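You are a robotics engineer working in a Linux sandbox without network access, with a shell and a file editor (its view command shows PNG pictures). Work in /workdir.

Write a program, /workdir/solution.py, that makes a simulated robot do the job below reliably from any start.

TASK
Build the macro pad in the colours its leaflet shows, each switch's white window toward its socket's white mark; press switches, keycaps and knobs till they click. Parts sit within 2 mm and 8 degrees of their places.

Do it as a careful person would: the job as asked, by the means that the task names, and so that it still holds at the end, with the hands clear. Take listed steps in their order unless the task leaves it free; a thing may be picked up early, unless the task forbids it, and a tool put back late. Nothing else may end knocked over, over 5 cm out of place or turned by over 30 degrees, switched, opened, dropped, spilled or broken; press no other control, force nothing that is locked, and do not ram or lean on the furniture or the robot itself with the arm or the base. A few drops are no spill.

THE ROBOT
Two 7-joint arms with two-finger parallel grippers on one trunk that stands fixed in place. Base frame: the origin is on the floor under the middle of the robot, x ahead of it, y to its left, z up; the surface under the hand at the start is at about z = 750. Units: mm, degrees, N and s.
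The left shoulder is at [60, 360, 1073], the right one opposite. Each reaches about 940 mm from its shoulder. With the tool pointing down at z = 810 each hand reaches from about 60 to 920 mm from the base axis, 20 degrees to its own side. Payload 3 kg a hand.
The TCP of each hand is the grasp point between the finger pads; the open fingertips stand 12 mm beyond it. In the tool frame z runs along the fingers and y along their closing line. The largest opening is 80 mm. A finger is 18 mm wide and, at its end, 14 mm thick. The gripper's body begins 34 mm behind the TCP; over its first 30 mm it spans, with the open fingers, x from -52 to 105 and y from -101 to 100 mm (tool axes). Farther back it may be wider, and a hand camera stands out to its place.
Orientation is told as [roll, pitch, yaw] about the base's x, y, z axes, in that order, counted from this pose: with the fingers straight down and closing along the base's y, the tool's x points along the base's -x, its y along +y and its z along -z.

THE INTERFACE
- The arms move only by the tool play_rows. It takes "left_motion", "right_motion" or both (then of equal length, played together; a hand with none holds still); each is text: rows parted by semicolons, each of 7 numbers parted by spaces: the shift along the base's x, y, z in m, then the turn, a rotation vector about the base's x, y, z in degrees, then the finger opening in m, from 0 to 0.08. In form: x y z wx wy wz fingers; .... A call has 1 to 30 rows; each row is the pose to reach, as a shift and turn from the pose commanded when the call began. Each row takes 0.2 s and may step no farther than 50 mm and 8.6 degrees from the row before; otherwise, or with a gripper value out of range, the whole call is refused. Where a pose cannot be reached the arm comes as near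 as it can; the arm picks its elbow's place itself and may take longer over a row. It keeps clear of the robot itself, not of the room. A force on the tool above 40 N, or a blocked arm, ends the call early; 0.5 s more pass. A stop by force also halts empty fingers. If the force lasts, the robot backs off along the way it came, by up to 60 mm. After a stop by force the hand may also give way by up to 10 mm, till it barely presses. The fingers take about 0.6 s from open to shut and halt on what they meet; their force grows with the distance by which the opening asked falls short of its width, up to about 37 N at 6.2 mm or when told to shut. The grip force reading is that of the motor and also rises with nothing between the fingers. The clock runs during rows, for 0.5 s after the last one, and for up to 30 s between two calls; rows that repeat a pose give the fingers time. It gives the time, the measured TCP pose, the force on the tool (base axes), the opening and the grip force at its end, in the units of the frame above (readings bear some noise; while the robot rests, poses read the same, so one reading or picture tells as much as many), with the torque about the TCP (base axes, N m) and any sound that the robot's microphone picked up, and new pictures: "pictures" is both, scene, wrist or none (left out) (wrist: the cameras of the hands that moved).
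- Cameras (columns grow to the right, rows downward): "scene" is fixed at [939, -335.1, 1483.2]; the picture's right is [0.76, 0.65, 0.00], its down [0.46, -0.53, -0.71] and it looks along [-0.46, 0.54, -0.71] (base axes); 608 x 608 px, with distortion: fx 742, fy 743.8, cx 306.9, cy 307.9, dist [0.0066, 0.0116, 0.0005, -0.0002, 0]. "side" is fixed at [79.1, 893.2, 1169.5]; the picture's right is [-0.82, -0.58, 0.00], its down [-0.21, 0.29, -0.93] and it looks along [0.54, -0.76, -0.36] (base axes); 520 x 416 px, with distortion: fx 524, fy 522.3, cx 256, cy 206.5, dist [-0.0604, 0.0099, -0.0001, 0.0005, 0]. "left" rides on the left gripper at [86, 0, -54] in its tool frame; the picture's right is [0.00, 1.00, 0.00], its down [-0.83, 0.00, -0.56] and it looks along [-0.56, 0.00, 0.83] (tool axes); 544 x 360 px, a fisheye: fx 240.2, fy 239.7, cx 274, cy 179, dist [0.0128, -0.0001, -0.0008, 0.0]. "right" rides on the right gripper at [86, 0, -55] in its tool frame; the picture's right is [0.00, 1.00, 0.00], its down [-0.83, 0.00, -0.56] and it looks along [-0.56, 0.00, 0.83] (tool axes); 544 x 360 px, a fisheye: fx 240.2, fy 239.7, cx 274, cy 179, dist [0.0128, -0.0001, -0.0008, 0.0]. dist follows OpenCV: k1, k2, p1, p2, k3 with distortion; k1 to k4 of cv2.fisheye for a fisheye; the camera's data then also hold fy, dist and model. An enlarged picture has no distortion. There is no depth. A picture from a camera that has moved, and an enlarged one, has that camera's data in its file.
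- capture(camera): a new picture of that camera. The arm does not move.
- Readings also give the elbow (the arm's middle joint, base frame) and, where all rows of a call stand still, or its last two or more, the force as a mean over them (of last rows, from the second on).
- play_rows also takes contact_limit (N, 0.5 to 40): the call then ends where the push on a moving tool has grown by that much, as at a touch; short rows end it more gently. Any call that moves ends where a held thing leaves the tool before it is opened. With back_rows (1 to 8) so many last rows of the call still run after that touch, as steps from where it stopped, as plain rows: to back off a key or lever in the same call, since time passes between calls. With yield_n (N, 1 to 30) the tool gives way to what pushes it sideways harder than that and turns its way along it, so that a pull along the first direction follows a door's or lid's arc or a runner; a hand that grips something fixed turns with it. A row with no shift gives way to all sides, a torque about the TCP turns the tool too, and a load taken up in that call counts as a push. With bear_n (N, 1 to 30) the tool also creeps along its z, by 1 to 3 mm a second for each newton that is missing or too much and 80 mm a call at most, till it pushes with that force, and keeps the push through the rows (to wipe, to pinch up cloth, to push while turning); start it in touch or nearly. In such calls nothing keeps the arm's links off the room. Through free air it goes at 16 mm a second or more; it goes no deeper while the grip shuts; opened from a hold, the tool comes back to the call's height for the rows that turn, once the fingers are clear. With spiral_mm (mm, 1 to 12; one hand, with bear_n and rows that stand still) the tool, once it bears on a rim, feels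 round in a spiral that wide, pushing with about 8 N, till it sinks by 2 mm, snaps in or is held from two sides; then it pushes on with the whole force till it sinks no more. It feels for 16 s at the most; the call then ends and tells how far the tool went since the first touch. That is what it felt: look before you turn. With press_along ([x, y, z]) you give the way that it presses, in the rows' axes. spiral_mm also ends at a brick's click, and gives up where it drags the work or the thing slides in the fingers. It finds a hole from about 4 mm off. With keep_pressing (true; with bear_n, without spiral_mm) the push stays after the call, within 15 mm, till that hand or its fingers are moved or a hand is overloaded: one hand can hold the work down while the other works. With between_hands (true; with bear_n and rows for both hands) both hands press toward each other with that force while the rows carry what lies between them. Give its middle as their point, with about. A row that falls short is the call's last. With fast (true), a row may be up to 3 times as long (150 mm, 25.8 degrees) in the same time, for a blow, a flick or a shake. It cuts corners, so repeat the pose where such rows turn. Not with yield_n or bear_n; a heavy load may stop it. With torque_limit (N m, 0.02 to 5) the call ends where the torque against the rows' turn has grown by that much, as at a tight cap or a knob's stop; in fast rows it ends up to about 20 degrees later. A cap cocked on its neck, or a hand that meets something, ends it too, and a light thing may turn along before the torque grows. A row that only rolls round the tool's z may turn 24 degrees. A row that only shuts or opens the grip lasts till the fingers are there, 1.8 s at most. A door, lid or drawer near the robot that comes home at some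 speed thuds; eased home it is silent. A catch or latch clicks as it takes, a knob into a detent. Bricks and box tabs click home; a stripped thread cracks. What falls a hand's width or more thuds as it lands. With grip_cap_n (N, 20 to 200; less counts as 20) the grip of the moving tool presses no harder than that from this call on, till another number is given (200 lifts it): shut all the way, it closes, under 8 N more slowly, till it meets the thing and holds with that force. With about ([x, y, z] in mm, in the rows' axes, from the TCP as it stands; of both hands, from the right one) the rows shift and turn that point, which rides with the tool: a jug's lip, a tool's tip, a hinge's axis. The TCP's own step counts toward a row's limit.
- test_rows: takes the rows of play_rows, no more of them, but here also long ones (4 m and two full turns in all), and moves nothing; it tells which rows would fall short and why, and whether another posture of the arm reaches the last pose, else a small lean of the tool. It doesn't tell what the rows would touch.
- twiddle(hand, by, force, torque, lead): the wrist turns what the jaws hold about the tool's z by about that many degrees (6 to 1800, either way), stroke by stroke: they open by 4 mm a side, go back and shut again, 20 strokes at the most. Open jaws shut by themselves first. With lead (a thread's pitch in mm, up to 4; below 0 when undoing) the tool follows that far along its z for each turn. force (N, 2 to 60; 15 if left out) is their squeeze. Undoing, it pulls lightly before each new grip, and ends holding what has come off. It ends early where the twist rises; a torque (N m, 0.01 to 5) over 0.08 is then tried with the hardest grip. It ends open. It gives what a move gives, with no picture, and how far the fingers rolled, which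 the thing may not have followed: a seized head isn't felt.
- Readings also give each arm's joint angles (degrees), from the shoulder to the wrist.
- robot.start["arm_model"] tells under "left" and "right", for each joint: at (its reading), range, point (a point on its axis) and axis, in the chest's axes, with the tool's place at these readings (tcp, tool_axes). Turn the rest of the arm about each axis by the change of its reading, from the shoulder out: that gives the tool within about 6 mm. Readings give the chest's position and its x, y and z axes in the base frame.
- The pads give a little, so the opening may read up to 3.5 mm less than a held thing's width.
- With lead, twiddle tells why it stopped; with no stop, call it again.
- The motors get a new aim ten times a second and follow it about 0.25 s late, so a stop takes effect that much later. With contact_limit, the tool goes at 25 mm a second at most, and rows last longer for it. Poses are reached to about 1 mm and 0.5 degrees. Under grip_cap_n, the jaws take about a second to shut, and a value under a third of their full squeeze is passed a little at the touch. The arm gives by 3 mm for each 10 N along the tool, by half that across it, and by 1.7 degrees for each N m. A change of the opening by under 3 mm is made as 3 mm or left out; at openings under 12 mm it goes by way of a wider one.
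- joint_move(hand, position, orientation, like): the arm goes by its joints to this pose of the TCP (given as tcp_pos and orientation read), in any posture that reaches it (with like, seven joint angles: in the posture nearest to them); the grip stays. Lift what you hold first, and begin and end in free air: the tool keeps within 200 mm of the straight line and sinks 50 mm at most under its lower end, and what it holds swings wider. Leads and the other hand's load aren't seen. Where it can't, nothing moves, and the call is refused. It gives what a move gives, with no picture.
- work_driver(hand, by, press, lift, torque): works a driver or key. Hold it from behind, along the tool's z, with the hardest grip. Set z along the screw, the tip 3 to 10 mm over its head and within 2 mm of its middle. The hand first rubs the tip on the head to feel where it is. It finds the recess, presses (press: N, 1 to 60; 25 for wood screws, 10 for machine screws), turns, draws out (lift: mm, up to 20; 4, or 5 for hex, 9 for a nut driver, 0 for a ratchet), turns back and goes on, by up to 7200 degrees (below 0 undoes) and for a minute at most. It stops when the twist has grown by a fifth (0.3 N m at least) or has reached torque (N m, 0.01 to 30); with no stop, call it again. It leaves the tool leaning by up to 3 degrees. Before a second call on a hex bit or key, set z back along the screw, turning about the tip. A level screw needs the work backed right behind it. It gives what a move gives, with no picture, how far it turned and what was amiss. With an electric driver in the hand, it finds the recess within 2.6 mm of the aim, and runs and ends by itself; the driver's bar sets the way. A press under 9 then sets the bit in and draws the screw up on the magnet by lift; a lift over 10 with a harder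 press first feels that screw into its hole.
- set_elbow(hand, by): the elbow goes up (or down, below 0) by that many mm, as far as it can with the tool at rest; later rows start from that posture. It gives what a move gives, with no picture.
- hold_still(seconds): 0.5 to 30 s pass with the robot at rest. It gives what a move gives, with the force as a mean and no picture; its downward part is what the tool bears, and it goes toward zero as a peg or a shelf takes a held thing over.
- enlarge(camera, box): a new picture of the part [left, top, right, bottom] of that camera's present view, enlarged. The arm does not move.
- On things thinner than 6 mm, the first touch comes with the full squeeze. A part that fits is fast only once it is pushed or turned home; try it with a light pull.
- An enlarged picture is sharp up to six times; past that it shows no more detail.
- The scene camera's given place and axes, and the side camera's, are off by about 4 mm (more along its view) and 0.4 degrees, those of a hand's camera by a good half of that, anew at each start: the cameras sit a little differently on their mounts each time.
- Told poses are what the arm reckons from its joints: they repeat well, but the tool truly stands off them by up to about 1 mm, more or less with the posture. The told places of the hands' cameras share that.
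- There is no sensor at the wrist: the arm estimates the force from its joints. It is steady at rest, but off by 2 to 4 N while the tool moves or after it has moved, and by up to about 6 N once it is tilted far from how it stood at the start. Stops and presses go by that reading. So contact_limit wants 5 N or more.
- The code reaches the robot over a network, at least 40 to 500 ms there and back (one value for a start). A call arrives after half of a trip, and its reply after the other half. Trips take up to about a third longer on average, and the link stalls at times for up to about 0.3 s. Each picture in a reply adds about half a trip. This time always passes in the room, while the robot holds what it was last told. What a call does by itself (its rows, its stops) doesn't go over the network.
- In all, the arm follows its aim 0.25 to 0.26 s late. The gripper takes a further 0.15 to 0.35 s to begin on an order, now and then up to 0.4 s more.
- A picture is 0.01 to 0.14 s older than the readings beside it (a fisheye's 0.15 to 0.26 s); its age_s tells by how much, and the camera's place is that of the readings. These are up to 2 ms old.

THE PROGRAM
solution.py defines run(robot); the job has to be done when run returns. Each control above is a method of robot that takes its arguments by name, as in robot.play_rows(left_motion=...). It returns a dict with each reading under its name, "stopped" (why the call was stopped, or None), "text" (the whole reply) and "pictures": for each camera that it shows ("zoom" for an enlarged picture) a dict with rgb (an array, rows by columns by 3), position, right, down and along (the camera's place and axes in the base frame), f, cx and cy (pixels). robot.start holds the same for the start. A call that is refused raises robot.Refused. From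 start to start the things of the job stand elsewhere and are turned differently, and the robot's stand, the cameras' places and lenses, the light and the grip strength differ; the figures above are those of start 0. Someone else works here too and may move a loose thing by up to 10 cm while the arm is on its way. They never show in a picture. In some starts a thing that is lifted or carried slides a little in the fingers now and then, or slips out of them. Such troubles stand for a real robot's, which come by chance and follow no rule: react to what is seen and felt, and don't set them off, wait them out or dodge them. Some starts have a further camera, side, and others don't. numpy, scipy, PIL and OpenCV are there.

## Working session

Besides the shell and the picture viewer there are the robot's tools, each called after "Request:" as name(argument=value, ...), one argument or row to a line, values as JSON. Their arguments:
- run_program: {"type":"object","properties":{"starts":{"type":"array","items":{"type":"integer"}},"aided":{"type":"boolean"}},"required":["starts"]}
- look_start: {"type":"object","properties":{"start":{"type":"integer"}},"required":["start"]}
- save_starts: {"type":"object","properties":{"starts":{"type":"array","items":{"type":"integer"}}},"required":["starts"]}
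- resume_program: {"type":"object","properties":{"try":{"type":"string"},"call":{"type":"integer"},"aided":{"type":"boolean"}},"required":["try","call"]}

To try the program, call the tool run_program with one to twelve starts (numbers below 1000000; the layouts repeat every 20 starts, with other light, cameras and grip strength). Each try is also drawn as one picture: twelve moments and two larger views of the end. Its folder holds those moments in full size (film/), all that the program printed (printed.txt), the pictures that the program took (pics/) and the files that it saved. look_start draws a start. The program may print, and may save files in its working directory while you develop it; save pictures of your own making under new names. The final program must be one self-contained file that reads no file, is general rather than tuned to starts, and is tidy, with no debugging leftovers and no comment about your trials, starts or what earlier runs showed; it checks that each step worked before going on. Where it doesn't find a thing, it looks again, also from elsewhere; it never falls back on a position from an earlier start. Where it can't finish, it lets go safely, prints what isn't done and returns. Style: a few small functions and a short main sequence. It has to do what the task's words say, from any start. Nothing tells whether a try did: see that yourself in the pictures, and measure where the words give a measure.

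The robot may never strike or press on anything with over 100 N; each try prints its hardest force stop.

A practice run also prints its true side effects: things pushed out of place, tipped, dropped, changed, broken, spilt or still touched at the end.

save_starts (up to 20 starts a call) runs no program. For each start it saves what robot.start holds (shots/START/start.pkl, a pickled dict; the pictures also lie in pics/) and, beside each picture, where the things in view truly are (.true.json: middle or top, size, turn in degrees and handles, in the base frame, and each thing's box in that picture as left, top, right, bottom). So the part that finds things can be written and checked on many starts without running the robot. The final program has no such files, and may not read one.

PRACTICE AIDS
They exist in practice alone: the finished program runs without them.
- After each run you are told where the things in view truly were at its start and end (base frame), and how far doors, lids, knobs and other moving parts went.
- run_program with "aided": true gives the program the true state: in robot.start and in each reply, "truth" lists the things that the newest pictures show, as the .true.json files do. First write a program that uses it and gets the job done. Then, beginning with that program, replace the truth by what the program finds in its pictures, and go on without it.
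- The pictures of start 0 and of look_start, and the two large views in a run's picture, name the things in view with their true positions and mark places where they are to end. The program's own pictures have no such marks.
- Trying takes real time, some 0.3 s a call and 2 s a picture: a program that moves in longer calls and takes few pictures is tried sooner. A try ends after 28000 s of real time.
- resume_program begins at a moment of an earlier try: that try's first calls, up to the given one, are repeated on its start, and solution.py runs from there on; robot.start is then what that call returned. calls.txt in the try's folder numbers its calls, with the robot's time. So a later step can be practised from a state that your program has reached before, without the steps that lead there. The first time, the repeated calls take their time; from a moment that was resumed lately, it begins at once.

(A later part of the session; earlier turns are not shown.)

View /workdir/dev/m.png

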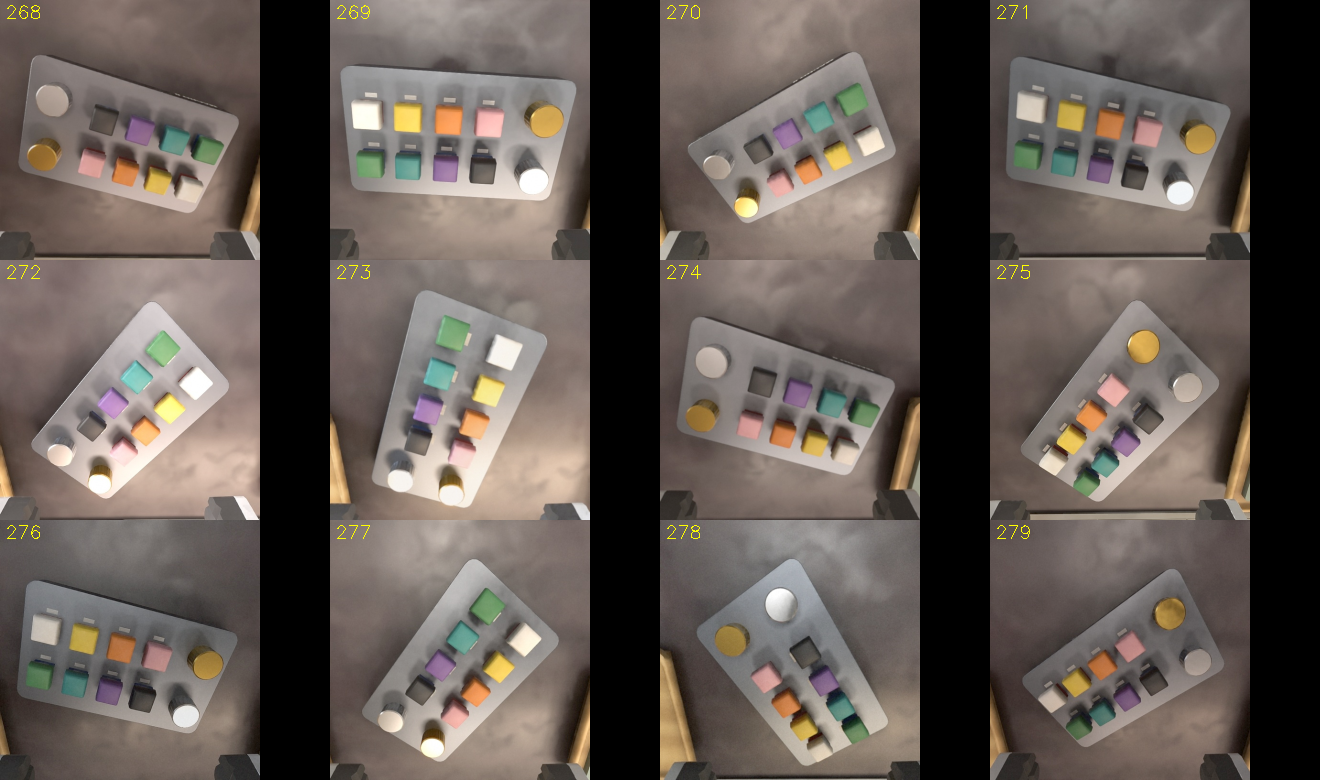

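Request:
run_program(
  starts=[280,281,282,283,284,285,286,287,288,289,290,291],
)

```text
start 280: the program ran to its end; ended at 866 s after 486 calls; force stops 0; side effects: none; picture: runs/050_start280/film.png
truly, at the start (base frame, mm): macro pad case middle [561.0, 205.0, 767.0], turned -82.0 degrees; red key switch middle [621.0, 530.0, 788.0], turned -90.0 degrees; white keycap middle [569.0, 14.0, 779.0], turned -90.0 degrees; red key switch middle [569.0, 480.0, 788.0], turned -90.0 degrees; yellow keycap middle [621.0, -35.0, 779.0], turned -90.0 degrees; red key switch middle [621.0, 430.0, 788.0], turned -90.0 degrees; orange keycap middle [569.0, -84.0, 779.0], turned -90.0 degrees; red key switch middle [569.0, 380.0, 788.0], turned -90.0 degrees; pink keycap middle [621.0, 63.0, 779.0], turned -90.0 degrees; blue key switch middle [569.0, 530.0, 788.0], turned -90.0 degrees; green keycap middle [621.0, -84.0, 779.0], turned -90.0 degrees; blue key switch middle [621.0, 480.0, 788.0], turned -90.0 degrees; teal keycap middle [569.0, 63.0, 779.0], turned -90.0 degrees; blue key switch middle [569.0, 430.0, 788.0], turned -90.0 degrees; purple keycap middle [621.0, 14.0, 779.0], turned -90.0 degrees; blue key switch middle [621.0, 380.0, 788.0], turned -90.0 degrees
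truly, at the end (base frame, mm): macro pad case middle [561.0, 205.0, 767.0], turned -82.0 degrees; red key switch middle [578.0, 213.0, 774.0], turned -82.0 degrees; white keycap middle [570.0, 267.0, 784.0], turned -172.0 degrees; red key switch middle [574.0, 240.0, 774.0], turned -82.0 degrees; yellow keycap middle [574.0, 240.0, 784.0], turned -172.0 degrees; red key switch middle [570.0, 267.0, 774.0], turned -82.0 degrees; orange keycap middle [578.0, 213.0, 784.0], turned -172.0 degrees; red key switch middle [582.0, 187.0, 774.0], turned -82.0 degrees; pink keycap middle [582.0, 187.0, 784.0], turned -172.0 degrees; blue key switch middle [546.0, 181.0, 774.0], turned -82.0 degrees; green keycap middle [534.0, 262.0, 784.0], turned -82.0 degrees; blue key switch middle [542.0, 208.0, 774.0], turned -82.0 degrees; teal keycap middle [538.0, 235.0, 784.0], turned -172.0 degrees; blue key switch middle [538.0, 235.0, 774.0], turned -82.0 degrees; purple keycap middle [542.0, 208.0, 784.0], turned -172.0 degrees; blue key switch middle [534.0, 262.0, 774.0], turned -82.0 degrees
The macro pad is built.

start 281: the program ran to its end; ended at 909 s after 527 calls; force stops 0; side effects: none; picture: runs/050_start281/film.png
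truly, at the start (base frame, mm): macro pad case middle [513.0, 109.0, 767.0], turned 111.0 degrees; red key switch middle [571.0, 430.0, 788.0], turned -90.0 degrees; white keycap middle [519.0, -86.0, 779.0], turned -90.0 degrees; red key switch middle [519.0, 380.0, 788.0], turned -90.0 degrees; yellow keycap middle [571.0, -135.0, 779.0], turned -90.0 degrees; red key switch middle [571.0, 330.0, 788.0], turned -90.0 degrees; orange keycap middle [519.0, -184.0, 779.0], turned -90.0 degrees; red key switch middle [519.0, 280.0, 788.0], turned -90.0 degrees; pink keycap middle [571.0, -37.0, 779.0], turned -90.0 degrees; blue key switch middle [519.0, 430.0, 788.0], turned -90.0 degrees; green keycap middle [571.0, -184.0, 779.0], turned -90.0 degrees; blue key switch middle [571.0, 380.0, 788.0], turned -90.0 degrees; teal keycap middle [519.0, -37.0, 779.0], turned -90.0 degrees; blue key switch middle [519.0, 330.0, 788.0], turned -90.0 degrees; purple keycap middle [571.0, -86.0, 779.0], turned -90.0 degrees; blue key switch middle [571.0, 280.0, 788.0], turned -90.0 degrees
truly, at the end (base frame, mm): macro pad case middle [513.0, 109.0, 767.0], turned 111.0 degrees; red key switch middle [508.0, 72.0, 774.0], turned 111.0 degrees; white keycap middle [518.0, 46.0, 784.0], turned 21.0 degrees; red key switch middle [518.0, 46.0, 774.0], turned 111.0 degrees; yellow keycap middle [508.0, 72.0, 784.0], turned 19.0 degrees; red key switch middle [498.0, 97.0, 774.0], turned 111.0 degrees; orange keycap middle [498.0, 97.0, 784.0], turned -70.0 degrees; red key switch middle [489.0, 122.0, 774.0], turned 110.0 degrees; pink keycap middle [489.0, 122.0, 784.0], turned -70.0 degrees; blue key switch middle [542.0, 85.0, 774.0], turned 111.0 degrees; green keycap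 middle [551.0, 59.0, 784.0], turned -69.0 degrees; blue key switch middle [551.0, 59.0, 774.0], turned 111.0 degrees; teal keycap middle [542.0, 85.0, 784.0], turned -69.0 degrees; blue key switch middle [522.0, 135.0, 774.0], turned 111.0 degrees; purple keycap middle [532.0, 110.0, 784.0], turned 21.0 degrees; blue key switch middle [532.0, 110.0, 774.0], turned 111.0 degrees
The macro pad is built.

start 282: the program ran to its end; ended at 863 s after 538 calls; force stops 0; side effects: none; picture: runs/050_start282/film.png
truly, at the start (base frame, mm): macro pad case middle [612.0, 36.0, 767.0], turned -1.0 degrees; red key switch middle [671.0, 380.0, 788.0], turned -90.0 degrees; white keycap middle [623.0, -132.0, 779.0], turned -90.0 degrees; red key switch middle [619.0, 330.0, 788.0], turned -90.0 degrees; yellow keycap middle [675.0, -181.0, 779.0], turned -90.0 degrees; red key switch middle [671.0, 280.0, 788.0], turned -90.0 degrees; orange keycap middle [623.0, -230.0, 779.0], turned -90.0 degrees; red key switch middle [619.0, 230.0, 788.0], turned -90.0 degrees; pink keycap middle [675.0, -83.0, 779.0], turned -90.0 degrees; blue key switch middle [619.0, 380.0, 788.0], turned -90.0 degrees; green keycap middle [675.0, -230.0, 779.0], turned -90.0 degrees; blue key switch middle [671.0, 330.0, 788.0], turned -90.0 degrees; teal keycap middle [623.0, -83.0, 779.0], turned -90.0 degrees; blue key switch middle [619.0, 280.0, 788.0], turned -90.0 degrees; purple keycap middle [675.0, -132.0, 779.0], turned -90.0 degrees; blue key switch middle [671.0, 230.0, 788.0], turned -90.0 degrees
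truly, at the end (base frame, mm): macro pad case middle [611.0, 35.0, 767.0], turned 0.0 degrees; red key switch middle [632.0, 53.0, 774.0], turned 0.0 degrees; white keycap middle [551.0, 54.0, 784.0], turned -90.0 degrees; red key switch middle [551.0, 54.0, 774.0], turned 0.0 degrees; yellow keycap middle [578.0, 54.0, 784.0], turned -90.0 degrees; red key switch middle [578.0, 54.0, 774.0], turned 0.0 degrees; orange keycap middle [605.0, 53.0, 784.0], turned 180.0 degrees; red key switch middle [605.0, 53.0, 774.0], turned 0.0 degrees; pink keycap middle [632.0, 53.0, 784.0], turned -91.0 degrees; blue key switch middle [551.0, 18.0, 774.0], turned 0.0 degrees; green keycap middle [551.0, 18.0, 784.0], turned 180.0 degrees; blue key switch middle [578.0, 18.0, 774.0], turned 0.0 degrees; teal keycap middle [578.0, 18.0, 784.0], turned 179.0 degrees; blue key switch middle [605.0, 17.0, 774.0], turned 0.0 degrees; purple keycap middle [605.0, 17.0, 784.0], turned -90.0 degrees; blue key switch middle [632.0, 17.0, 774.0], turned 0.0 degrees
The macro pad is built.

start 283: the program ran to its end; ended at 852 s after 537 calls; force stops 1, the hardest at 40 N; side effects: none; picture: runs/050_start283/film.png
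truly, at the start (base frame, mm): macro pad case middle [580.0, 100.0, 767.0], turned 79.0 degrees; red key switch middle [621.0, 430.0, 788.0], turned -90.0 degrees; white keycap middle [575.0, -104.0, 779.0], turned -89.0 degrees; red key switch middle [569.0, 380.0, 788.0], turned -90.0 degrees; yellow keycap middle [627.0, -153.0, 779.0], turned -89.0 degrees; red key switch middle [621.0, 330.0, 788.0], turned -90.0 degrees; orange keycap middle [576.0, -202.0, 779.0], turned -89.0 degrees; red key switch middle [569.0, 280.0, 788.0], turned -90.0 degrees; pink keycap middle [626.0, -55.0, 779.0], turned -89.0 degrees; blue key switch middle [569.0, 430.0, 788.0], turned -90.0 degrees; green keycap middle [628.0, -202.0, 779.0], turned -89.0 degrees; blue key switch middle [621.0, 380.0, 788.0], turned -90.0 degrees; teal keycap middle [574.0, -55.0, 779.0], turned -89.0 degrees; blue key switch middle [569.0, 330.0, 788.0], turned -90.0 degrees; purple keycap middle [627.0, -104.0, 779.0], turned -89.0 degrees; blue key switch middle [621.0, 280.0, 788.0], turned -90.0 degrees
truly, at the end (base frame, mm): macro pad case middle [518.0, 133.0, 767.0], turned 78.0 degrees; red key switch middle [488.0, 78.0, 774.0], turned 78.0 degrees; white keycap middle [488.0, 78.0, 784.0], turned -12.0 degrees; red key switch middle [493.0, 104.0, 774.0], turned 78.0 degrees; yellow keycap middle [493.0, 104.0, 784.0], turned -102.0 degrees; red key switch middle [499.0, 131.0, 774.0], turned 78.0 degrees; orange keycap middle [499.0, 131.0, 784.0], turned -102.0 degrees; red key switch middle [504.0, 157.0, 774.0], turned 78.0 degrees; pink keycap middle [504.0, 157.0, 784.0], turned -12.0 degrees; blue key switch middle [529.0, 97.0, 774.0], turned 78.0 degrees; green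 keycap middle [523.0, 71.0, 784.0], turned -102.0 degrees; blue key switch middle [523.0, 71.0, 774.0], turned 78.0 degrees; teal keycap middle [529.0, 97.0, 784.0], turned -102.0 degrees; blue key switch middle [539.0, 150.0, 774.0], turned 79.0 degrees; purple keycap middle [534.0, 124.0, 784.0], turned -12.0 degrees; blue key switch middle [534.0, 124.0, 774.0], turned 78.0 degrees
The macro pad is built.

start 284: the program ran to its end; ended at 1056 s after 533 calls; force stops 0; side effects: none; picture: runs/050_start284/film.png
truly, at the start (base frame, mm): macro pad case middle [533.0, 191.0, 767.0], turned -167.0 degrees; red key switch middle [621.0, 530.0, 788.0], turned -90.0 degrees; white keycap middle [569.0, 14.0, 779.0], turned -90.0 degrees; red key switch middle [569.0, 480.0, 788.0], turned -90.0 degrees; yellow keycap middle [621.0, -35.0, 779.0], turned -90.0 degrees; red key switch middle [621.0, 430.0, 788.0], turned -90.0 degrees; orange keycap middle [569.0, -84.0, 779.0], turned -90.0 degrees; red key switch middle [569.0, 380.0, 788.0], turned -90.0 degrees; pink keycap middle [621.0, 63.0, 779.0], turned -90.0 degrees; blue key switch middle [569.0, 530.0, 788.0], turned -90.0 degrees; green keycap middle [621.0, -84.0, 779.0], turned -90.0 degrees; blue key switch middle [621.0, 480.0, 788.0], turned -90.0 degrees; teal keycap middle [569.0, 63.0, 779.0], turned -90.0 degrees; blue key switch middle [569.0, 430.0, 788.0], turned -90.0 degrees; purple keycap middle [621.0, 14.0, 779.0], turned -90.0 degrees; blue key switch middle [621.0, 380.0, 788.0], turned -90.0 degrees
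truly, at the end (base frame, mm): macro pad case middle [454.0, 143.0, 767.0], turned -166.0 degrees; red key switch middle [517.0, 139.0, 774.0], turned -166.0 degrees; white keycap middle [517.0, 139.0, 784.0], turned -76.0 degrees; red key switch middle [490.0, 133.0, 774.0], turned -166.0 degrees; yellow keycap middle [490.0, 133.0, 784.0], turned -76.0 degrees; red key switch middle [464.0, 126.0, 774.0], turned -166.0 degrees; orange keycap middle [464.0, 126.0, 784.0], turned -166.0 degrees; red key switch middle [438.0, 120.0, 774.0], turned -166.0 degrees; pink keycap middle [438.0, 120.0, 784.0], turned -76.0 degrees; blue key switch middle [482.0, 168.0, 774.0], turned -166.0 degrees; green keycap middle [508.0, 174.0, 784.0], turned -166.0 degrees; blue key switch middle [508.0, 174.0, 774.0], turned -166.0 degrees; teal keycap middle [482.0, 168.0, 784.0], turned -76.0 degrees; blue key switch middle [429.0, 155.0, 774.0], turned -166.0 degrees; purple keycap middle [456.0, 161.0, 784.0], turned -77.0 degrees; blue key switch middle [456.0, 161.0, 774.0], turned -166.0 degrees
The macro pad is built.

start 285: the program ran to its end; ended at 914 s after 496 calls; force stops 0; side effects: none; picture: runs/050_start285/film.png
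truly, at the start (base frame, mm): macro pad case middle [613.0, 219.0, 767.0], turned -104.0 degrees; red key switch middle [671.0, 530.0, 788.0], turned -90.0 degrees; white keycap middle [619.0, 14.0, 779.0], turned -90.0 degrees; red key switch middle [619.0, 480.0, 788.0], turned -90.0 degrees; yellow keycap middle [671.0, -35.0, 779.0], turned -90.0 degrees; red key switch middle [671.0, 430.0, 788.0], turned -90.0 degrees; orange keycap middle [619.0, -84.0, 779.0], turned -90.0 degrees; red key switch middle [619.0, 380.0, 788.0], turned -90.0 degrees; pink keycap middle [671.0, 63.0, 779.0], turned -90.0 degrees; blue key switch middle [619.0, 530.0, 788.0], turned -90.0 degrees; green keycap middle [671.0, -84.0, 779.0], turned -90.0 degrees; blue key switch middle [671.0, 480.0, 788.0], turned -90.0 degrees; teal keycap middle [619.0, 63.0, 779.0], turned -90.0 degrees; blue key switch middle [619.0, 430.0, 788.0], turned -90.0 degrees; purple keycap middle [671.0, 14.0, 779.0], turned -90.0 degrees; blue key switch middle [671.0, 380.0, 788.0], turned -90.0 degrees
truly, at the end (base frame, mm): macro pad case middle [612.0, 219.0, 767.0], turned -104.0 degrees; red key switch middle [625.0, 195.0, 774.0], turned -104.0 degrees; white keycap middle [644.0, 273.0, 784.0], turned 165.0 degrees; red key switch middle [631.0, 221.0, 774.0], turned -104.0 degrees; yellow keycap middle [638.0, 247.0, 784.0], turned 167.0 degrees; red key switch middle [638.0, 247.0, 774.0], turned -104.0 degrees; orange keycap middle [631.0, 221.0, 784.0], turned -104.0 degrees; red key switch middle [644.0, 273.0, 774.0], turned -104.0 degrees; pink keycap middle [625.0, 195.0, 784.0], turned -104.0 degrees; blue key switch middle [609.0, 282.0, 774.0], turned -104.0 degrees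; green keycap middle [609.0, 282.0, 784.0], turned -104.0 degrees; blue key switch middle [603.0, 256.0, 774.0], turned -104.0 degrees; teal keycap middle [603.0, 256.0, 784.0], turned 166.0 degrees; blue key switch middle [596.0, 229.0, 774.0], turned -104.0 degrees; purple keycap middle [596.0, 229.0, 784.0], turned 165.0 degrees; blue key switch middle [590.0, 203.0, 774.0], turned -104.0 degrees
The macro pad is built.

start 286: the program ran to its end; ended at 1028 s after 550 calls; force stops 0; side effects: none; picture: runs/050_start286/film.png
truly, at the start (base frame, mm): macro pad case middle [531.0, 139.0, 767.0], turned 163.0 degrees; red key switch middle [621.0, 430.0, 788.0], turned -90.0 degrees; white keycap middle [569.0, -86.0, 779.0], turned -90.0 degrees; red key switch middle [569.0, 380.0, 788.0], turned -90.0 degrees; yellow keycap middle [621.0, -135.0, 779.0], turned -90.0 degrees; red key switch middle [621.0, 330.0, 788.0], turned -90.0 degrees; orange keycap middle [569.0, -184.0, 779.0], turned -90.0 degrees; red key switch middle [569.0, 280.0, 788.0], turned -90.0 degrees; pink keycap middle [621.0, -37.0, 779.0], turned -90.0 degrees; blue key switch middle [569.0, 430.0, 788.0], turned -90.0 degrees; green keycap middle [621.0, -184.0, 779.0], turned -90.0 degrees; blue key switch middle [621.0, 380.0, 788.0], turned -90.0 degrees; teal keycap middle [569.0, -37.0, 779.0], turned -90.0 degrees; blue key switch middle [569.0, 330.0, 788.0], turned -90.0 degrees; purple keycap middle [621.0, -86.0, 779.0], turned -90.0 degrees; blue key switch middle [621.0, 280.0, 788.0], turned -90.0 degrees
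truly, at the end (base frame, mm): macro pad case middle [531.0, 137.0, 767.0], turned 163.0 degrees; red key switch middle [583.0, 103.0, 774.0], turned 163.0 degrees; white keycap middle [583.0, 103.0, 784.0], turned -106.0 degrees; red key switch middle [558.0, 111.0, 774.0], turned 163.0 degrees; yellow keycap middle [558.0, 111.0, 784.0], turned -17.0 degrees; red key switch middle [532.0, 118.0, 774.0], turned 163.0 degrees; orange keycap middle [532.0, 118.0, 784.0], turned -17.0 degrees; red key switch middle [506.0, 126.0, 774.0], turned 163.0 degrees; pink keycap middle [506.0, 126.0, 784.0], turned -17.0 degrees; blue key switch middle [568.0, 145.0, 774.0], turned 163.0 degrees; green keycap middle [594.0, 137.0, 784.0], turned -17.0 degrees; blue key switch middle [594.0, 137.0, 774.0], turned 163.0 degrees; teal keycap middle [568.0, 145.0, 784.0], turned -17.0 degrees; blue key switch middle [516.0, 161.0, 774.0], turned 163.0 degrees; purple keycap middle [542.0, 153.0, 784.0], turned -17.0 degrees; blue key switch middle [542.0, 153.0, 774.0], turned 163.0 degrees
The macro pad is built.

start 287: the program ran to its end; ended at 969 s after 522 calls; force stops 0; side effects: none; picture: runs/050_start287/film.png
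truly, at the start (base frame, mm): macro pad case middle [507.0, 134.0, 767.0], turned -37.0 degrees; red key switch middle [571.0, 430.0, 788.0], turned -90.0 degrees; white keycap middle [519.0, -86.0, 779.0], turned -90.0 degrees; red key switch middle [519.0, 380.0, 788.0], turned -90.0 degrees; yellow keycap middle [571.0, -135.0, 779.0], turned -90.0 degrees; red key switch middle [571.0, 330.0, 788.0], turned -90.0 degrees; orange keycap middle [519.0, -184.0, 779.0], turned -90.0 degrees; red key switch middle [519.0, 280.0, 788.0], turned -90.0 degrees; pink keycap middle [571.0, -37.0, 779.0], turned -90.0 degrees; blue key switch middle [519.0, 430.0, 788.0], turned -90.0 degrees; green keycap middle [571.0, -184.0, 779.0], turned -90.0 degrees; blue key switch middle [571.0, 380.0, 788.0], turned -90.0 degrees; teal keycap middle [519.0, -37.0, 779.0], turned -90.0 degrees; blue key switch middle [519.0, 330.0, 788.0], turned -90.0 degrees; purple keycap middle [571.0, -86.0, 779.0], turned -90.0 degrees; blue key switch middle [571.0, 280.0, 788.0], turned -90.0 degrees
truly, at the end (base frame, mm): macro pad case middle [507.0, 134.0, 767.0], turned -37.0 degrees; red key switch middle [492.0, 169.0, 774.0], turned -37.0 degrees; white keycap middle [470.0, 185.0, 784.0], turned -127.0 degrees; red key switch middle [470.0, 185.0, 774.0], turned -37.0 degrees; yellow keycap middle [492.0, 169.0, 784.0], turned 53.0 degrees; red key switch middle [513.0, 152.0, 774.0], turned -37.0 degrees; orange keycap middle [513.0, 152.0, 784.0], turned -37.0 degrees; red key switch middle [535.0, 136.0, 774.0], turned -37.0 degrees; pink keycap middle [535.0, 136.0, 784.0], turned -127.0 degrees; blue key switch middle [513.0, 107.0, 774.0], turned -37.0 degrees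; green keycap middle [448.0, 156.0, 784.0], turned -37.0 degrees; blue key switch middle [491.0, 124.0, 774.0], turned -37.0 degrees; teal keycap middle [470.0, 140.0, 784.0], turned -37.0 degrees; blue key switch middle [470.0, 140.0, 774.0], turned -37.0 degrees; purple keycap middle [491.0, 124.0, 784.0], turned 53.0 degrees; blue key switch middle [448.0, 156.0, 774.0], turned -37.0 degrees
The macro pad is built.

start 288: the program ran to its end; ended at 892 s after 512 calls; force stops 0; side effects: none; picture: runs/050_start288/film.png
truly, at the start (base frame, mm): macro pad case middle [492.0, 81.0, 767.0], turned -106.0 degrees; red key switch middle [571.0, 380.0, 788.0], turned -90.0 degrees; white keycap middle [519.0, -136.0, 779.0], turned -90.0 degrees; red key switch middle [519.0, 330.0, 788.0], turned -90.0 degrees; yellow keycap middle [571.0, -185.0, 779.0], turned -90.0 degrees; red key switch middle [571.0, 280.0, 788.0], turned -90.0 degrees; orange keycap middle [519.0, -234.0, 779.0], turned -90.0 degrees; red key switch middle [519.0, 230.0, 788.0], turned -90.0 degrees; pink keycap middle [571.0, -87.0, 779.0], turned -90.0 degrees; blue key switch middle [519.0, 380.0, 788.0], turned -90.0 degrees; green keycap middle [571.0, -234.0, 779.0], turned -90.0 degrees; blue key switch middle [571.0, 330.0, 788.0], turned -90.0 degrees; teal keycap middle [519.0, -87.0, 779.0], turned -90.0 degrees; blue key switch middle [519.0, 280.0, 788.0], turned -90.0 degrees; purple keycap middle [571.0, -136.0, 779.0], turned -90.0 degrees; blue key switch middle [571.0, 230.0, 788.0], turned -90.0 degrees
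truly, at the end (base frame, mm): macro pad case middle [492.0, 80.0, 767.0], turned -106.0 degrees; red key switch middle [504.0, 55.0, 774.0], turned -106.0 degrees; white keycap middle [526.0, 132.0, 784.0], turned -17.0 degrees; red key switch middle [526.0, 132.0, 774.0], turned -106.0 degrees; yellow keycap middle [519.0, 107.0, 784.0], turned -17.0 degrees; red key switch middle [519.0, 107.0, 774.0], turned -106.0 degrees; orange keycap middle [511.0, 81.0, 784.0], turned -107.0 degrees; red key switch middle [511.0, 81.0, 774.0], turned -106.0 degrees; pink keycap middle [504.0, 55.0, 784.0], turned -106.0 degrees; blue key switch middle [492.0, 142.0, 774.0], turned -106.0 degrees; green keycap middle [492.0, 142.0, 784.0], turned -107.0 degrees; blue key switch middle [484.0, 117.0, 774.0], turned -106.0 degrees; teal keycap middle [484.0, 117.0, 784.0], turned -106.0 degrees; blue key switch middle [477.0, 91.0, 774.0], turned -106.0 degrees; purple keycap middle [477.0, 91.0, 784.0], turned -17.0 degrees; blue key switch middle [469.0, 65.0, 774.0], turned -106.0 degrees
The macro pad is built.

start 289: the program ran to its end; ended at 848 s after 524 calls; force stops 0; side effects: none; picture: runs/050_start289/film.png
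truly, at the start (base frame, mm): macro pad case middle [537.0, 80.0, 767.0], turned 86.0 degrees; red key switch middle [621.0, 380.0, 788.0], turned -90.0 degrees; white keycap middle [569.0, -136.0, 779.0], turned -90.0 degrees; red key switch middle [569.0, 330.0, 788.0], turned -90.0 degrees; yellow keycap middle [621.0, -185.0, 779.0], turned -90.0 degrees; red key switch middle [621.0, 280.0, 788.0], turned -90.0 degrees; orange keycap middle [569.0, -234.0, 779.0], turned -90.0 degrees; red key switch middle [569.0, 230.0, 788.0], turned -90.0 degrees; pink keycap middle [621.0, -87.0, 779.0], turned -90.0 degrees; blue key switch middle [569.0, 380.0, 788.0], turned -90.0 degrees; green keycap middle [621.0, -234.0, 779.0], turned -90.0 degrees; blue key switch middle [621.0, 330.0, 788.0], turned -90.0 degrees; teal keycap middle [569.0, -87.0, 779.0], turned -90.0 degrees; blue key switch middle [569.0, 280.0, 788.0], turned -90.0 degrees; purple keycap middle [621.0, -136.0, 779.0], turned -90.0 degrees; blue key switch middle [621.0, 230.0, 788.0], turned -90.0 degrees
truly, at the end (base frame, mm): macro pad case middle [537.0, 80.0, 767.0], turned 86.0 degrees; red key switch middle [515.0, 21.0, 774.0], turned 86.0 degrees; white keycap middle [515.0, 21.0, 784.0], turned -4.0 degrees; red key switch middle [517.0, 48.0, 774.0], turned 86.0 degrees; yellow keycap middle [517.0, 48.0, 784.0], turned -4.0 degrees; red key switch middle [519.0, 75.0, 774.0], turned 86.0 degrees; orange keycap middle [519.0, 75.0, 784.0], turned -4.0 degrees; red key switch middle [521.0, 102.0, 774.0], turned 86.0 degrees; pink keycap middle [521.0, 102.0, 784.0], turned -3.0 degrees; blue key switch middle [557.0, 100.0, 774.0], turned 86.0 degrees; green keycap middle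 [551.0, 19.0, 784.0], turned -4.0 degrees; blue key switch middle [555.0, 73.0, 774.0], turned 86.0 degrees; teal keycap middle [553.0, 46.0, 784.0], turned -94.0 degrees; blue key switch middle [553.0, 46.0, 774.0], turned 86.0 degrees; purple keycap middle [555.0, 73.0, 784.0], turned -4.0 degrees; blue key switch middle [551.0, 19.0, 774.0], turned 86.0 degrees
The macro pad is built.

start 290: the program ran to its end; ended at 863 s after 510 calls; force stops 0; side effects: none; picture: runs/050_start290/film.png
truly, at the start (base frame, mm): macro pad case middle [462.0, 126.0, 767.0], turned -61.0 degrees; red key switch middle [572.0, 436.0, 788.0], turned -90.0 degrees; white keycap middle [519.0, -86.0, 779.0], turned -90.0 degrees; red key switch middle [520.0, 386.0, 788.0], turned -90.0 degrees; yellow keycap middle [571.0, -135.0, 779.0], turned -90.0 degrees; red key switch middle [571.0, 336.0, 788.0], turned -90.0 degrees; orange keycap middle [519.0, -184.0, 779.0], turned -90.0 degrees; red key switch middle [519.0, 286.0, 788.0], turned -90.0 degrees; pink keycap middle [571.0, -37.0, 779.0], turned -90.0 degrees; blue key switch middle [520.0, 436.0, 788.0], turned -90.0 degrees; green keycap middle [571.0, -184.0, 779.0], turned -90.0 degrees; blue key switch middle [572.0, 386.0, 788.0], turned -90.0 degrees; teal keycap middle [519.0, -37.0, 779.0], turned -90.0 degrees; blue key switch middle [519.0, 336.0, 788.0], turned -90.0 degrees; purple keycap middle [571.0, -86.0, 779.0], turned -90.0 degrees; blue key switch middle [571.0, 286.0, 788.0], turned -90.0 degrees
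truly, at the end (base frame, mm): macro pad case middle [378.0, 76.0, 767.0], turned -66.0 degrees; red key switch middle [381.0, 114.0, 774.0], turned -67.0 degrees; white keycap middle [370.0, 138.0, 784.0], turned 25.0 degrees; red key switch middle [370.0, 138.0, 774.0], turned -66.0 degrees; yellow keycap middle [381.0, 114.0, 784.0], turned 24.0 degrees; red key switch middle [392.0, 89.0, 774.0], turned -66.0 degrees; orange keycap middle [392.0, 89.0, 784.0], turned -66.0 degrees; red key switch middle [403.0, 64.0, 774.0], turned -66.0 degrees; pink keycap middle [403.0, 64.0, 784.0], turned -66.0 degrees; blue key switch middle [349.0, 99.0, 774.0], turned -66.0 degrees; green keycap middle [338.0, 124.0, 784.0], turned -66.0 degrees; blue key switch middle [338.0, 124.0, 774.0], turned -66.0 degrees; teal keycap middle [349.0, 99.0, 784.0], turned -66.0 degrees; blue key switch middle [371.0, 50.0, 774.0], turned -66.0 degrees; purple keycap middle [360.0, 74.0, 784.0], turned 24.0 degrees; blue key switch middle [360.0, 74.0, 774.0], turned -66.0 degrees
The macro pad is built.

start 291: the program ran to its end; ended at 811 s after 501 calls; force stops 0; side effects: none; picture: runs/050_start291/film.png
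truly, at the start (base frame, mm): macro pad case middle [500.0, 233.0, 767.0], turned 77.0 degrees; red key switch middle [571.0, 530.0, 788.0], turned -90.0 degrees; white keycap middle [519.0, 14.0, 779.0], turned -90.0 degrees; red key switch middle [519.0, 480.0, 788.0], turned -90.0 degrees; yellow keycap middle [571.0, -35.0, 779.0], turned -90.0 degrees; red key switch middle [571.0, 430.0, 788.0], turned -90.0 degrees; orange keycap middle [519.0, -84.0, 779.0], turned -90.0 degrees; red key switch middle [519.0, 380.0, 788.0], turned -90.0 degrees; pink keycap middle [571.0, 63.0, 779.0], turned -90.0 degrees; blue key switch middle [519.0, 530.0, 788.0], turned -90.0 degrees; green keycap middle [571.0, -84.0, 779.0], turned -90.0 degrees; blue key switch middle [571.0, 480.0, 788.0], turned -90.0 degrees; teal keycap middle [519.0, 63.0, 779.0], turned -90.0 degrees; blue key switch middle [519.0, 430.0, 788.0], turned -90.0 degrees; purple keycap middle [571.0, 14.0, 779.0], turned -90.0 degrees; blue key switch middle [571.0, 380.0, 788.0], turned -90.0 degrees
truly, at the end (base frame, mm): macro pad case middle [501.0, 232.0, 767.0], turned 78.0 degrees; red key switch middle [488.0, 256.0, 774.0], turned 78.0 degrees; white keycap middle [470.0, 177.0, 784.0], turned 167.0 degrees; red key switch middle [482.0, 230.0, 774.0], turned 78.0 degrees; yellow keycap middle [476.0, 204.0, 784.0], turned -102.0 degrees; red key switch middle [476.0, 204.0, 774.0], turned 77.0 degrees; orange keycap middle [482.0, 230.0, 784.0], turned -102.0 degrees; red key switch middle [470.0, 177.0, 774.0], turned 78.0 degrees; pink keycap middle [488.0, 256.0, 784.0], turned -102.0 degrees; blue key switch middle [517.0, 222.0, 774.0], turned 78.0 degrees; green keycap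 middle [506.0, 170.0, 784.0], turned -102.0 degrees; blue key switch middle [511.0, 196.0, 774.0], turned 78.0 degrees; teal keycap middle [511.0, 196.0, 784.0], turned -102.0 degrees; blue key switch middle [506.0, 170.0, 774.0], turned 78.0 degrees; purple keycap middle [517.0, 222.0, 784.0], turned 168.0 degrees; blue key switch middle [523.0, 249.0, 774.0], turned 78.0 degrees
The macro pad is built.
```

```bash
cd /workdir && md5sum solution.py dev/solution_v58_final.py && wc -l solution.py && cd dev && python endv.py 050
```

```text
1794207202c1f32e7fd80ae2ed0e3c66  solution.py
1794207202c1f32e7fd80ae2ed0e3c66  dev/solution_v58_final.py
1159 solution.py
280 S.....SSSSSS....SS....SS....SS....SS....SS....SS....SS....SS....SS....SS....SS....SS....SS....SS....SS....SS....SS....
281 S.........SSSSSS....SS....SS....SS....SS....SS....SS....SS....SS.SSS....SS....SS....SS....SS....SS....SS....SS....SS....SS....
282 S.........SSSSSS....SS....SS....SS....SS....SS....SS....SS....SS....SS....SS....SS....SS....SS....SS....SS....SS....SS....
283 S.....S........SSSSSS....SS....SS....SS....SS....SS....SS....SS....SS....SS....SS....SS....SS....SS....SS....SS....SS....SS....
284 S.....S........SSSSSS....SS....SS....SS....SS....SS....SS....SS....SS....SS....SS....SS....SS....SS....SS....SS....SS....SS....
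285 S.....SSSSSS....SS....SS....SS....SS....SS....SS....SS....SS....SS....SS....SS....SS....SS....SS....SS....SS....SS....
286 S.........SSSSSS....SS....SS....SS....SS....SS....SS....SS....SS....SS....SS....SS....SS....SS....SS....SS....SS....SS....
287 S.........SSSSSS....SS....SS....SS....SS....SS....SS....SS....SS....SS....SS....SS....SS....SS....SS....SS....SS....SS....
288 S.........SSSSSS....SS....SS....SS....SS....SS....SS....SS....SS....SS....SS....SS....SS....SS....SS....SS....SS....SS....
289 S.........SSSSSS....SS....SS....SS....SS....SS....SS....SS....SS....SS....SS....SS....SS....SS....SS....SS....SS....SS....
290 S.....S........SSSSSS....SS....SS....SS....SS....SS....SS....SS....SS....SS....SS....SS....SS....SS....SS....SS....SS....SS....
291 S.....SSSSSS....SS....SS....SS....SS....SS....SS....SS....SS.S....SS....SS....SS....SS....SS....SS....SS....SS....SS....
```

View /workdir/dev/m2.png

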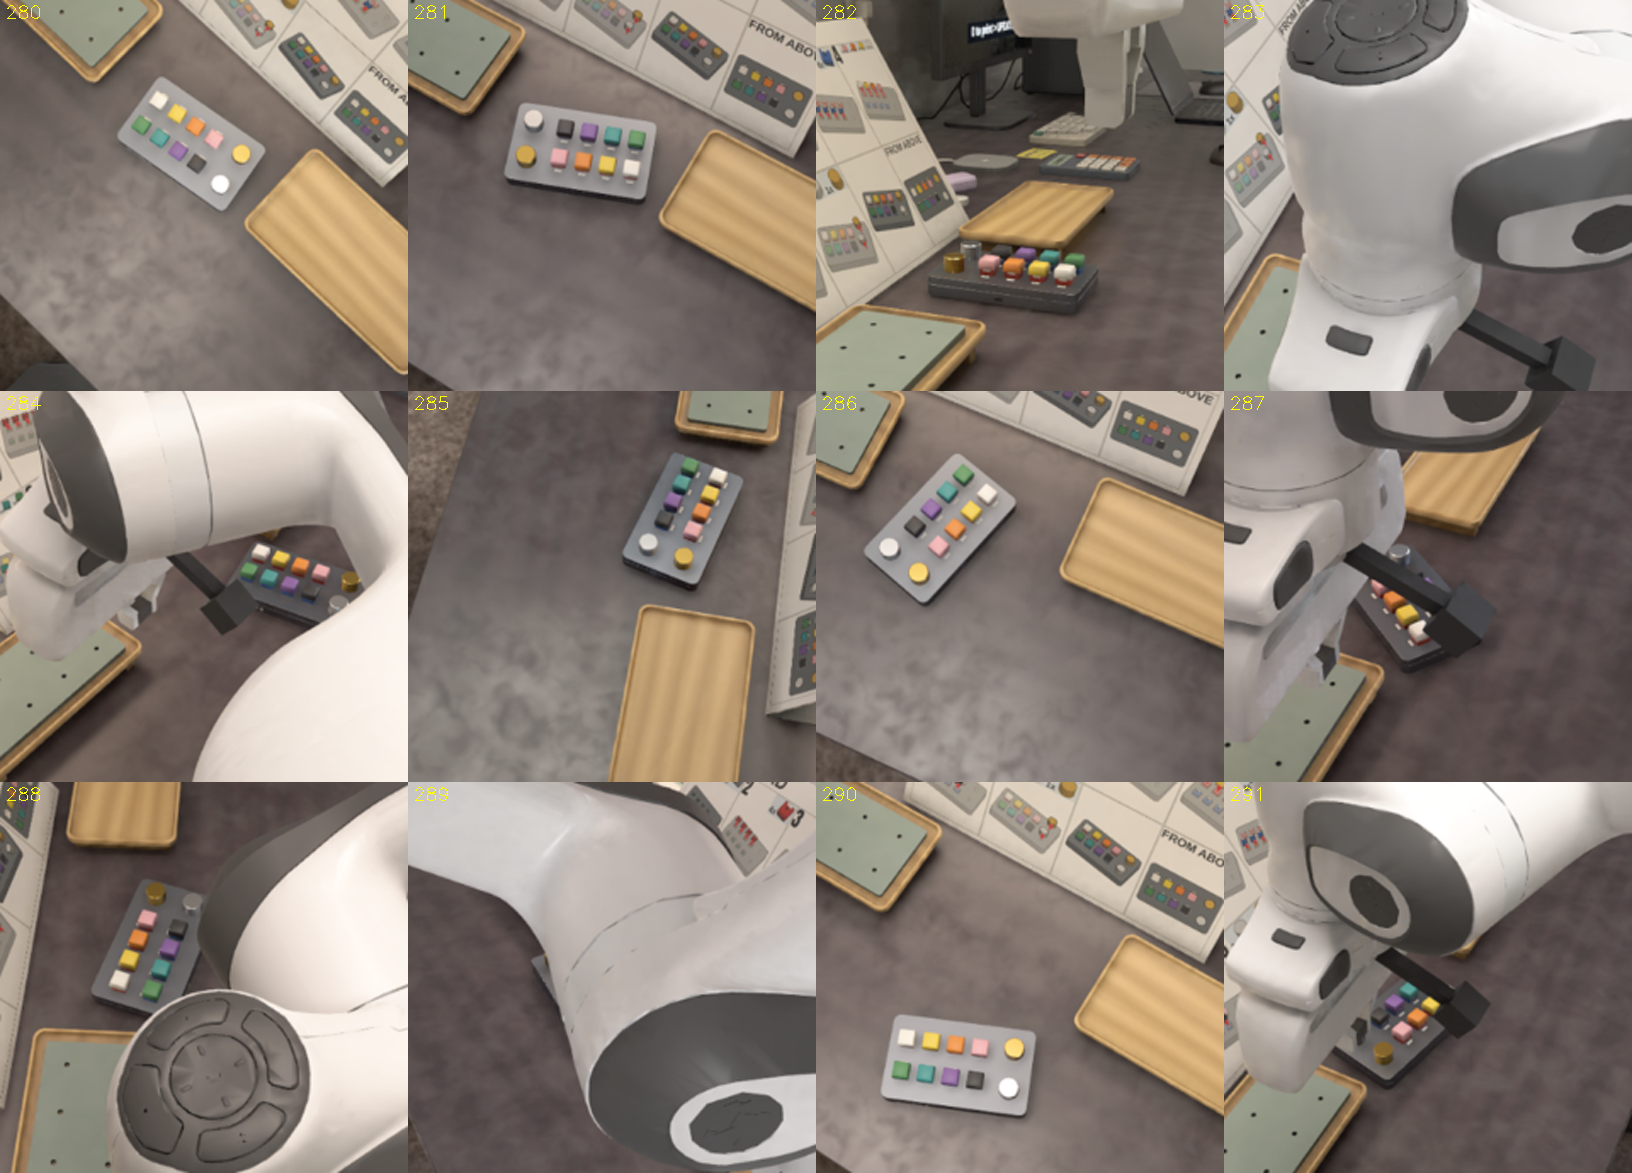

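View /workdir/dev/m.png

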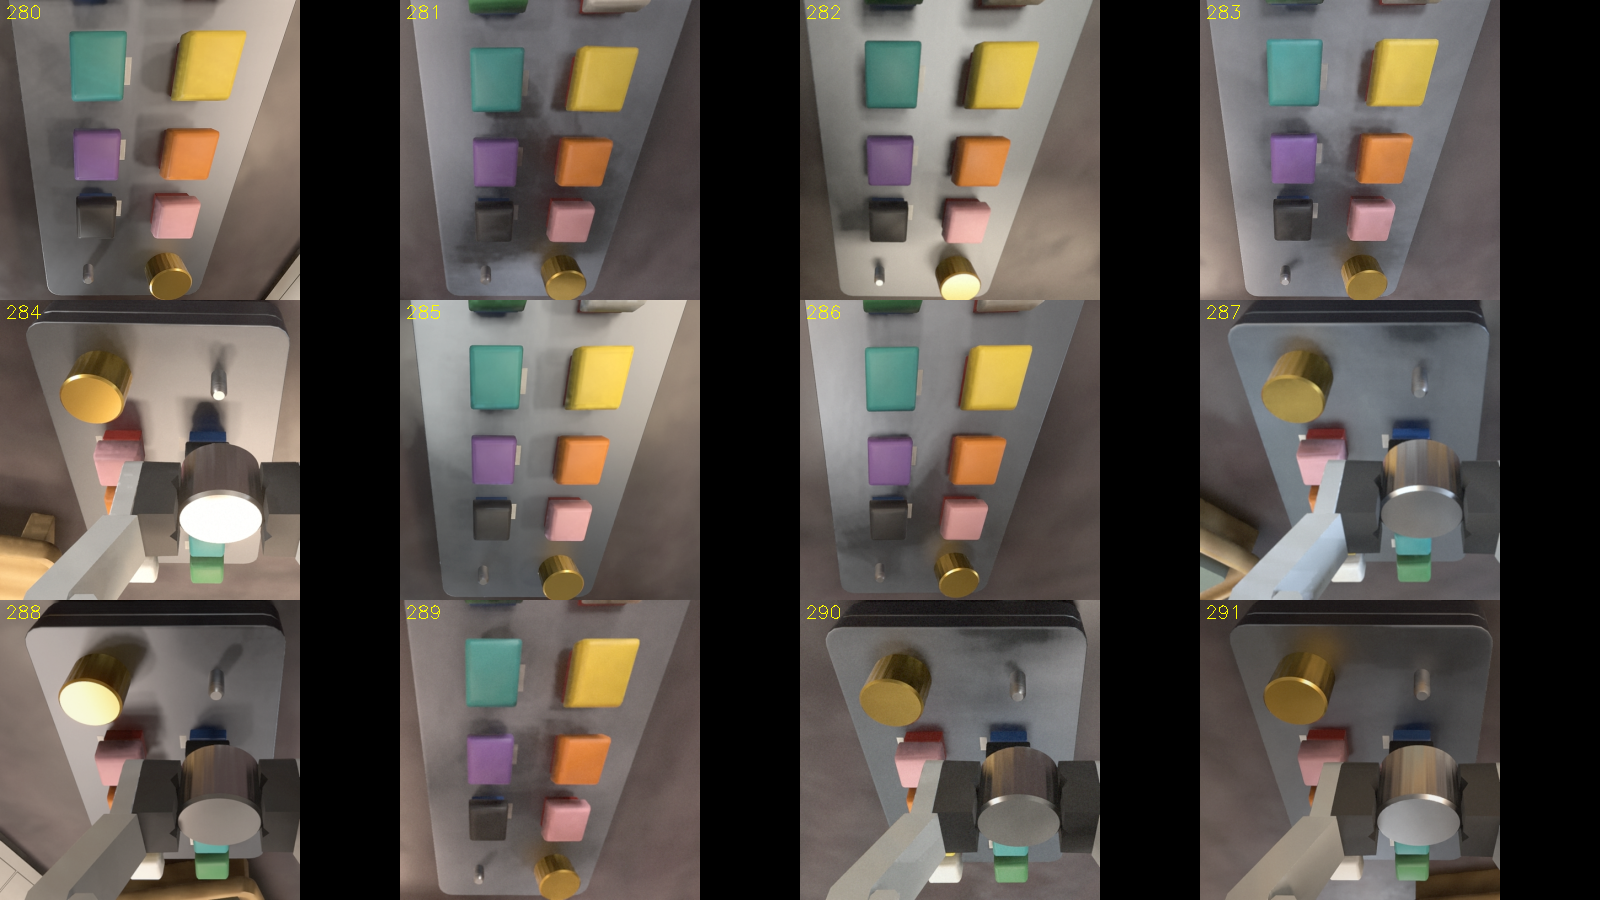

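```bash
cd /workdir/dev && cat endv.py; cat odd.py; ls /workdir | head -50; ls -d /workdir/*/050* 2>/dev/null
```

```text
import cv2,glob,json,sys,numpy as np
tiles=[]
for d in sorted(glob.glob(f'/workdir/runs/{sys.argv[1]}_start*')):
    fs=sorted(glob.glob(d+'/pics/*zoom.png'),key=lambda f:int(f.split('/')[-1].split('_')[0]))
    im=cv2.imread(fs[-2]); k=min(400/im.shape[1],300/im.shape[0]); im=cv2.resize(im,None,fx=k,fy=k,interpolation=cv2.INTER_AREA)
    t=np.zeros((300,400,3),np.uint8); t[:im.shape[0],:im.shape[1]]=im; t=np.uint8(255*(t/255)**.75); cv2.putText(t,d[-3:],(5,18),0,.6,(0,255,255)); tiles.append(t)
    # one letter a picture, by the camera's height and lean
    out=''
    for f in fs:
        j=json.load(open(f[:-3]+'json')); z=j['position'][2]
        out+='S' if z>1050 else 'L' if 891<z<896 and 0 else '.' 
    print(d[-3:],out)
cv2.imwrite('m.png',np.vstack([np.hstack(tiles[i:i+4]) for i in range(0,12,4)]))
T=[]
for d in sorted(glob.glob(f'/workdir/runs/{sys.argv[1]}_start*')):
    im=cv2.imread(sorted(glob.glob(d+'/film/*.png'))[-1])[100:330,200:440]; im=np.uint8(255*(im/255)**.75); im=cv2.resize(im,None,fx=1.7,fy=1.7,interpolation=cv2.INTER_CUBIC); cv2.putText(im,d[-3:],(5,18),0,.6,(0,255,255)); T.append(im)
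cv2.imwrite('m2.png',np.vstack([np.hstack(T[i:i+4]) for i in range(0,12,4)]))
import cv2,glob,json,sys,numpy as np
# odd.py size cols RUN_startN:a:b ...
z,cols=int(sys.argv[1]),int(sys.argv[2]); out=[]
for arg in sys.argv[3:]:
    s,a,b=arg.split(':'); fs=sorted(glob.glob(f'/workdir/runs/{s}/pics/*zoom.png'),key=lambda f:int(f.split('/')[-1].split('_')[0]))
    for f in fs[int(a):int(b)]:
        im=cv2.imread(f); k=z/max(im.shape[:2]); im=cv2.resize(im,None,fx=k,fy=k,interpolation=cv2.INTER_AREA)
        t=np.zeros((z,z,3),np.uint8); t[:im.shape[0],:im.shape[1]]=im[:z,:z]; cv2.putText(t,f"{s[-3:]}:{f.split('/')[-1].split('_')[0]}",(3,14),0,.45,(0,255,255)); out.append(t)
out+=[np.zeros((z,z,3),np.uint8)]*(-len(out)%cols)
cv2.imwrite('m.png',np.vstack([np.hstack(out[i:i+cols]) for i in range(0,len(out),cols)]))
dev
pics
runs
shots
solution.py
start0
/workdir/runs/050_start280
/workdir/runs/050_start281
/workdir/runs/050_start282
/workdir/runs/050_start283
/workdir/runs/050_start284
/workdir/runs/050_start285
/workdir/runs/050_start286
/workdir/runs/050_start287
/workdir/runs/050_start288
/workdir/runs/050_start289
/workdir/runs/050_start290
/workdir/runs/050_start291
```

```bash
cd /workdir/runs/050_start283 && ls . film; cat printed.txt; tail -n 12 calls.txt | cut -c1-260; cd /workdir/dev; python - <<'E'
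p={'281':'S.........SSSSSS....SS....SS....SS....SS....SS....SS....SS....SS.SSS....SS','291':'S.....SSSSSS....SS....SS....SS....SS....SS....SS....SS....SS.S....SS....'}
for k,v in p.items(): print(k, v.find('SS.S'))
E
python odd.py 260 6 050_start281:62:74 050_start291:58:70
```

```text
.:
calls.txt
film
film.png
pics
printed.txt
solution.py

film:
00_0s.png
01_46s.png
02_73s.png
03_106s.png
04_153s.png
05_217s.png
06_273s.png
07_377s.png
08_522s.png
09_685s.png
10_763s.png
11_852s.png
The macro pad is built.
526 829.6 s play_rows
527 830.5 s play_rows
528 835.1 s play_rows
529 836.7 s play_rows
530 837.9 s play_rows
531 839.0 s play_rows
532 841.8 s play_rows
533 843.5 s play_rows
534 845.3 s play_rows
535 846.5 s play_rows
536 847.2 s play_rows
537 851.6 s play_rows
281 62
291 58
```

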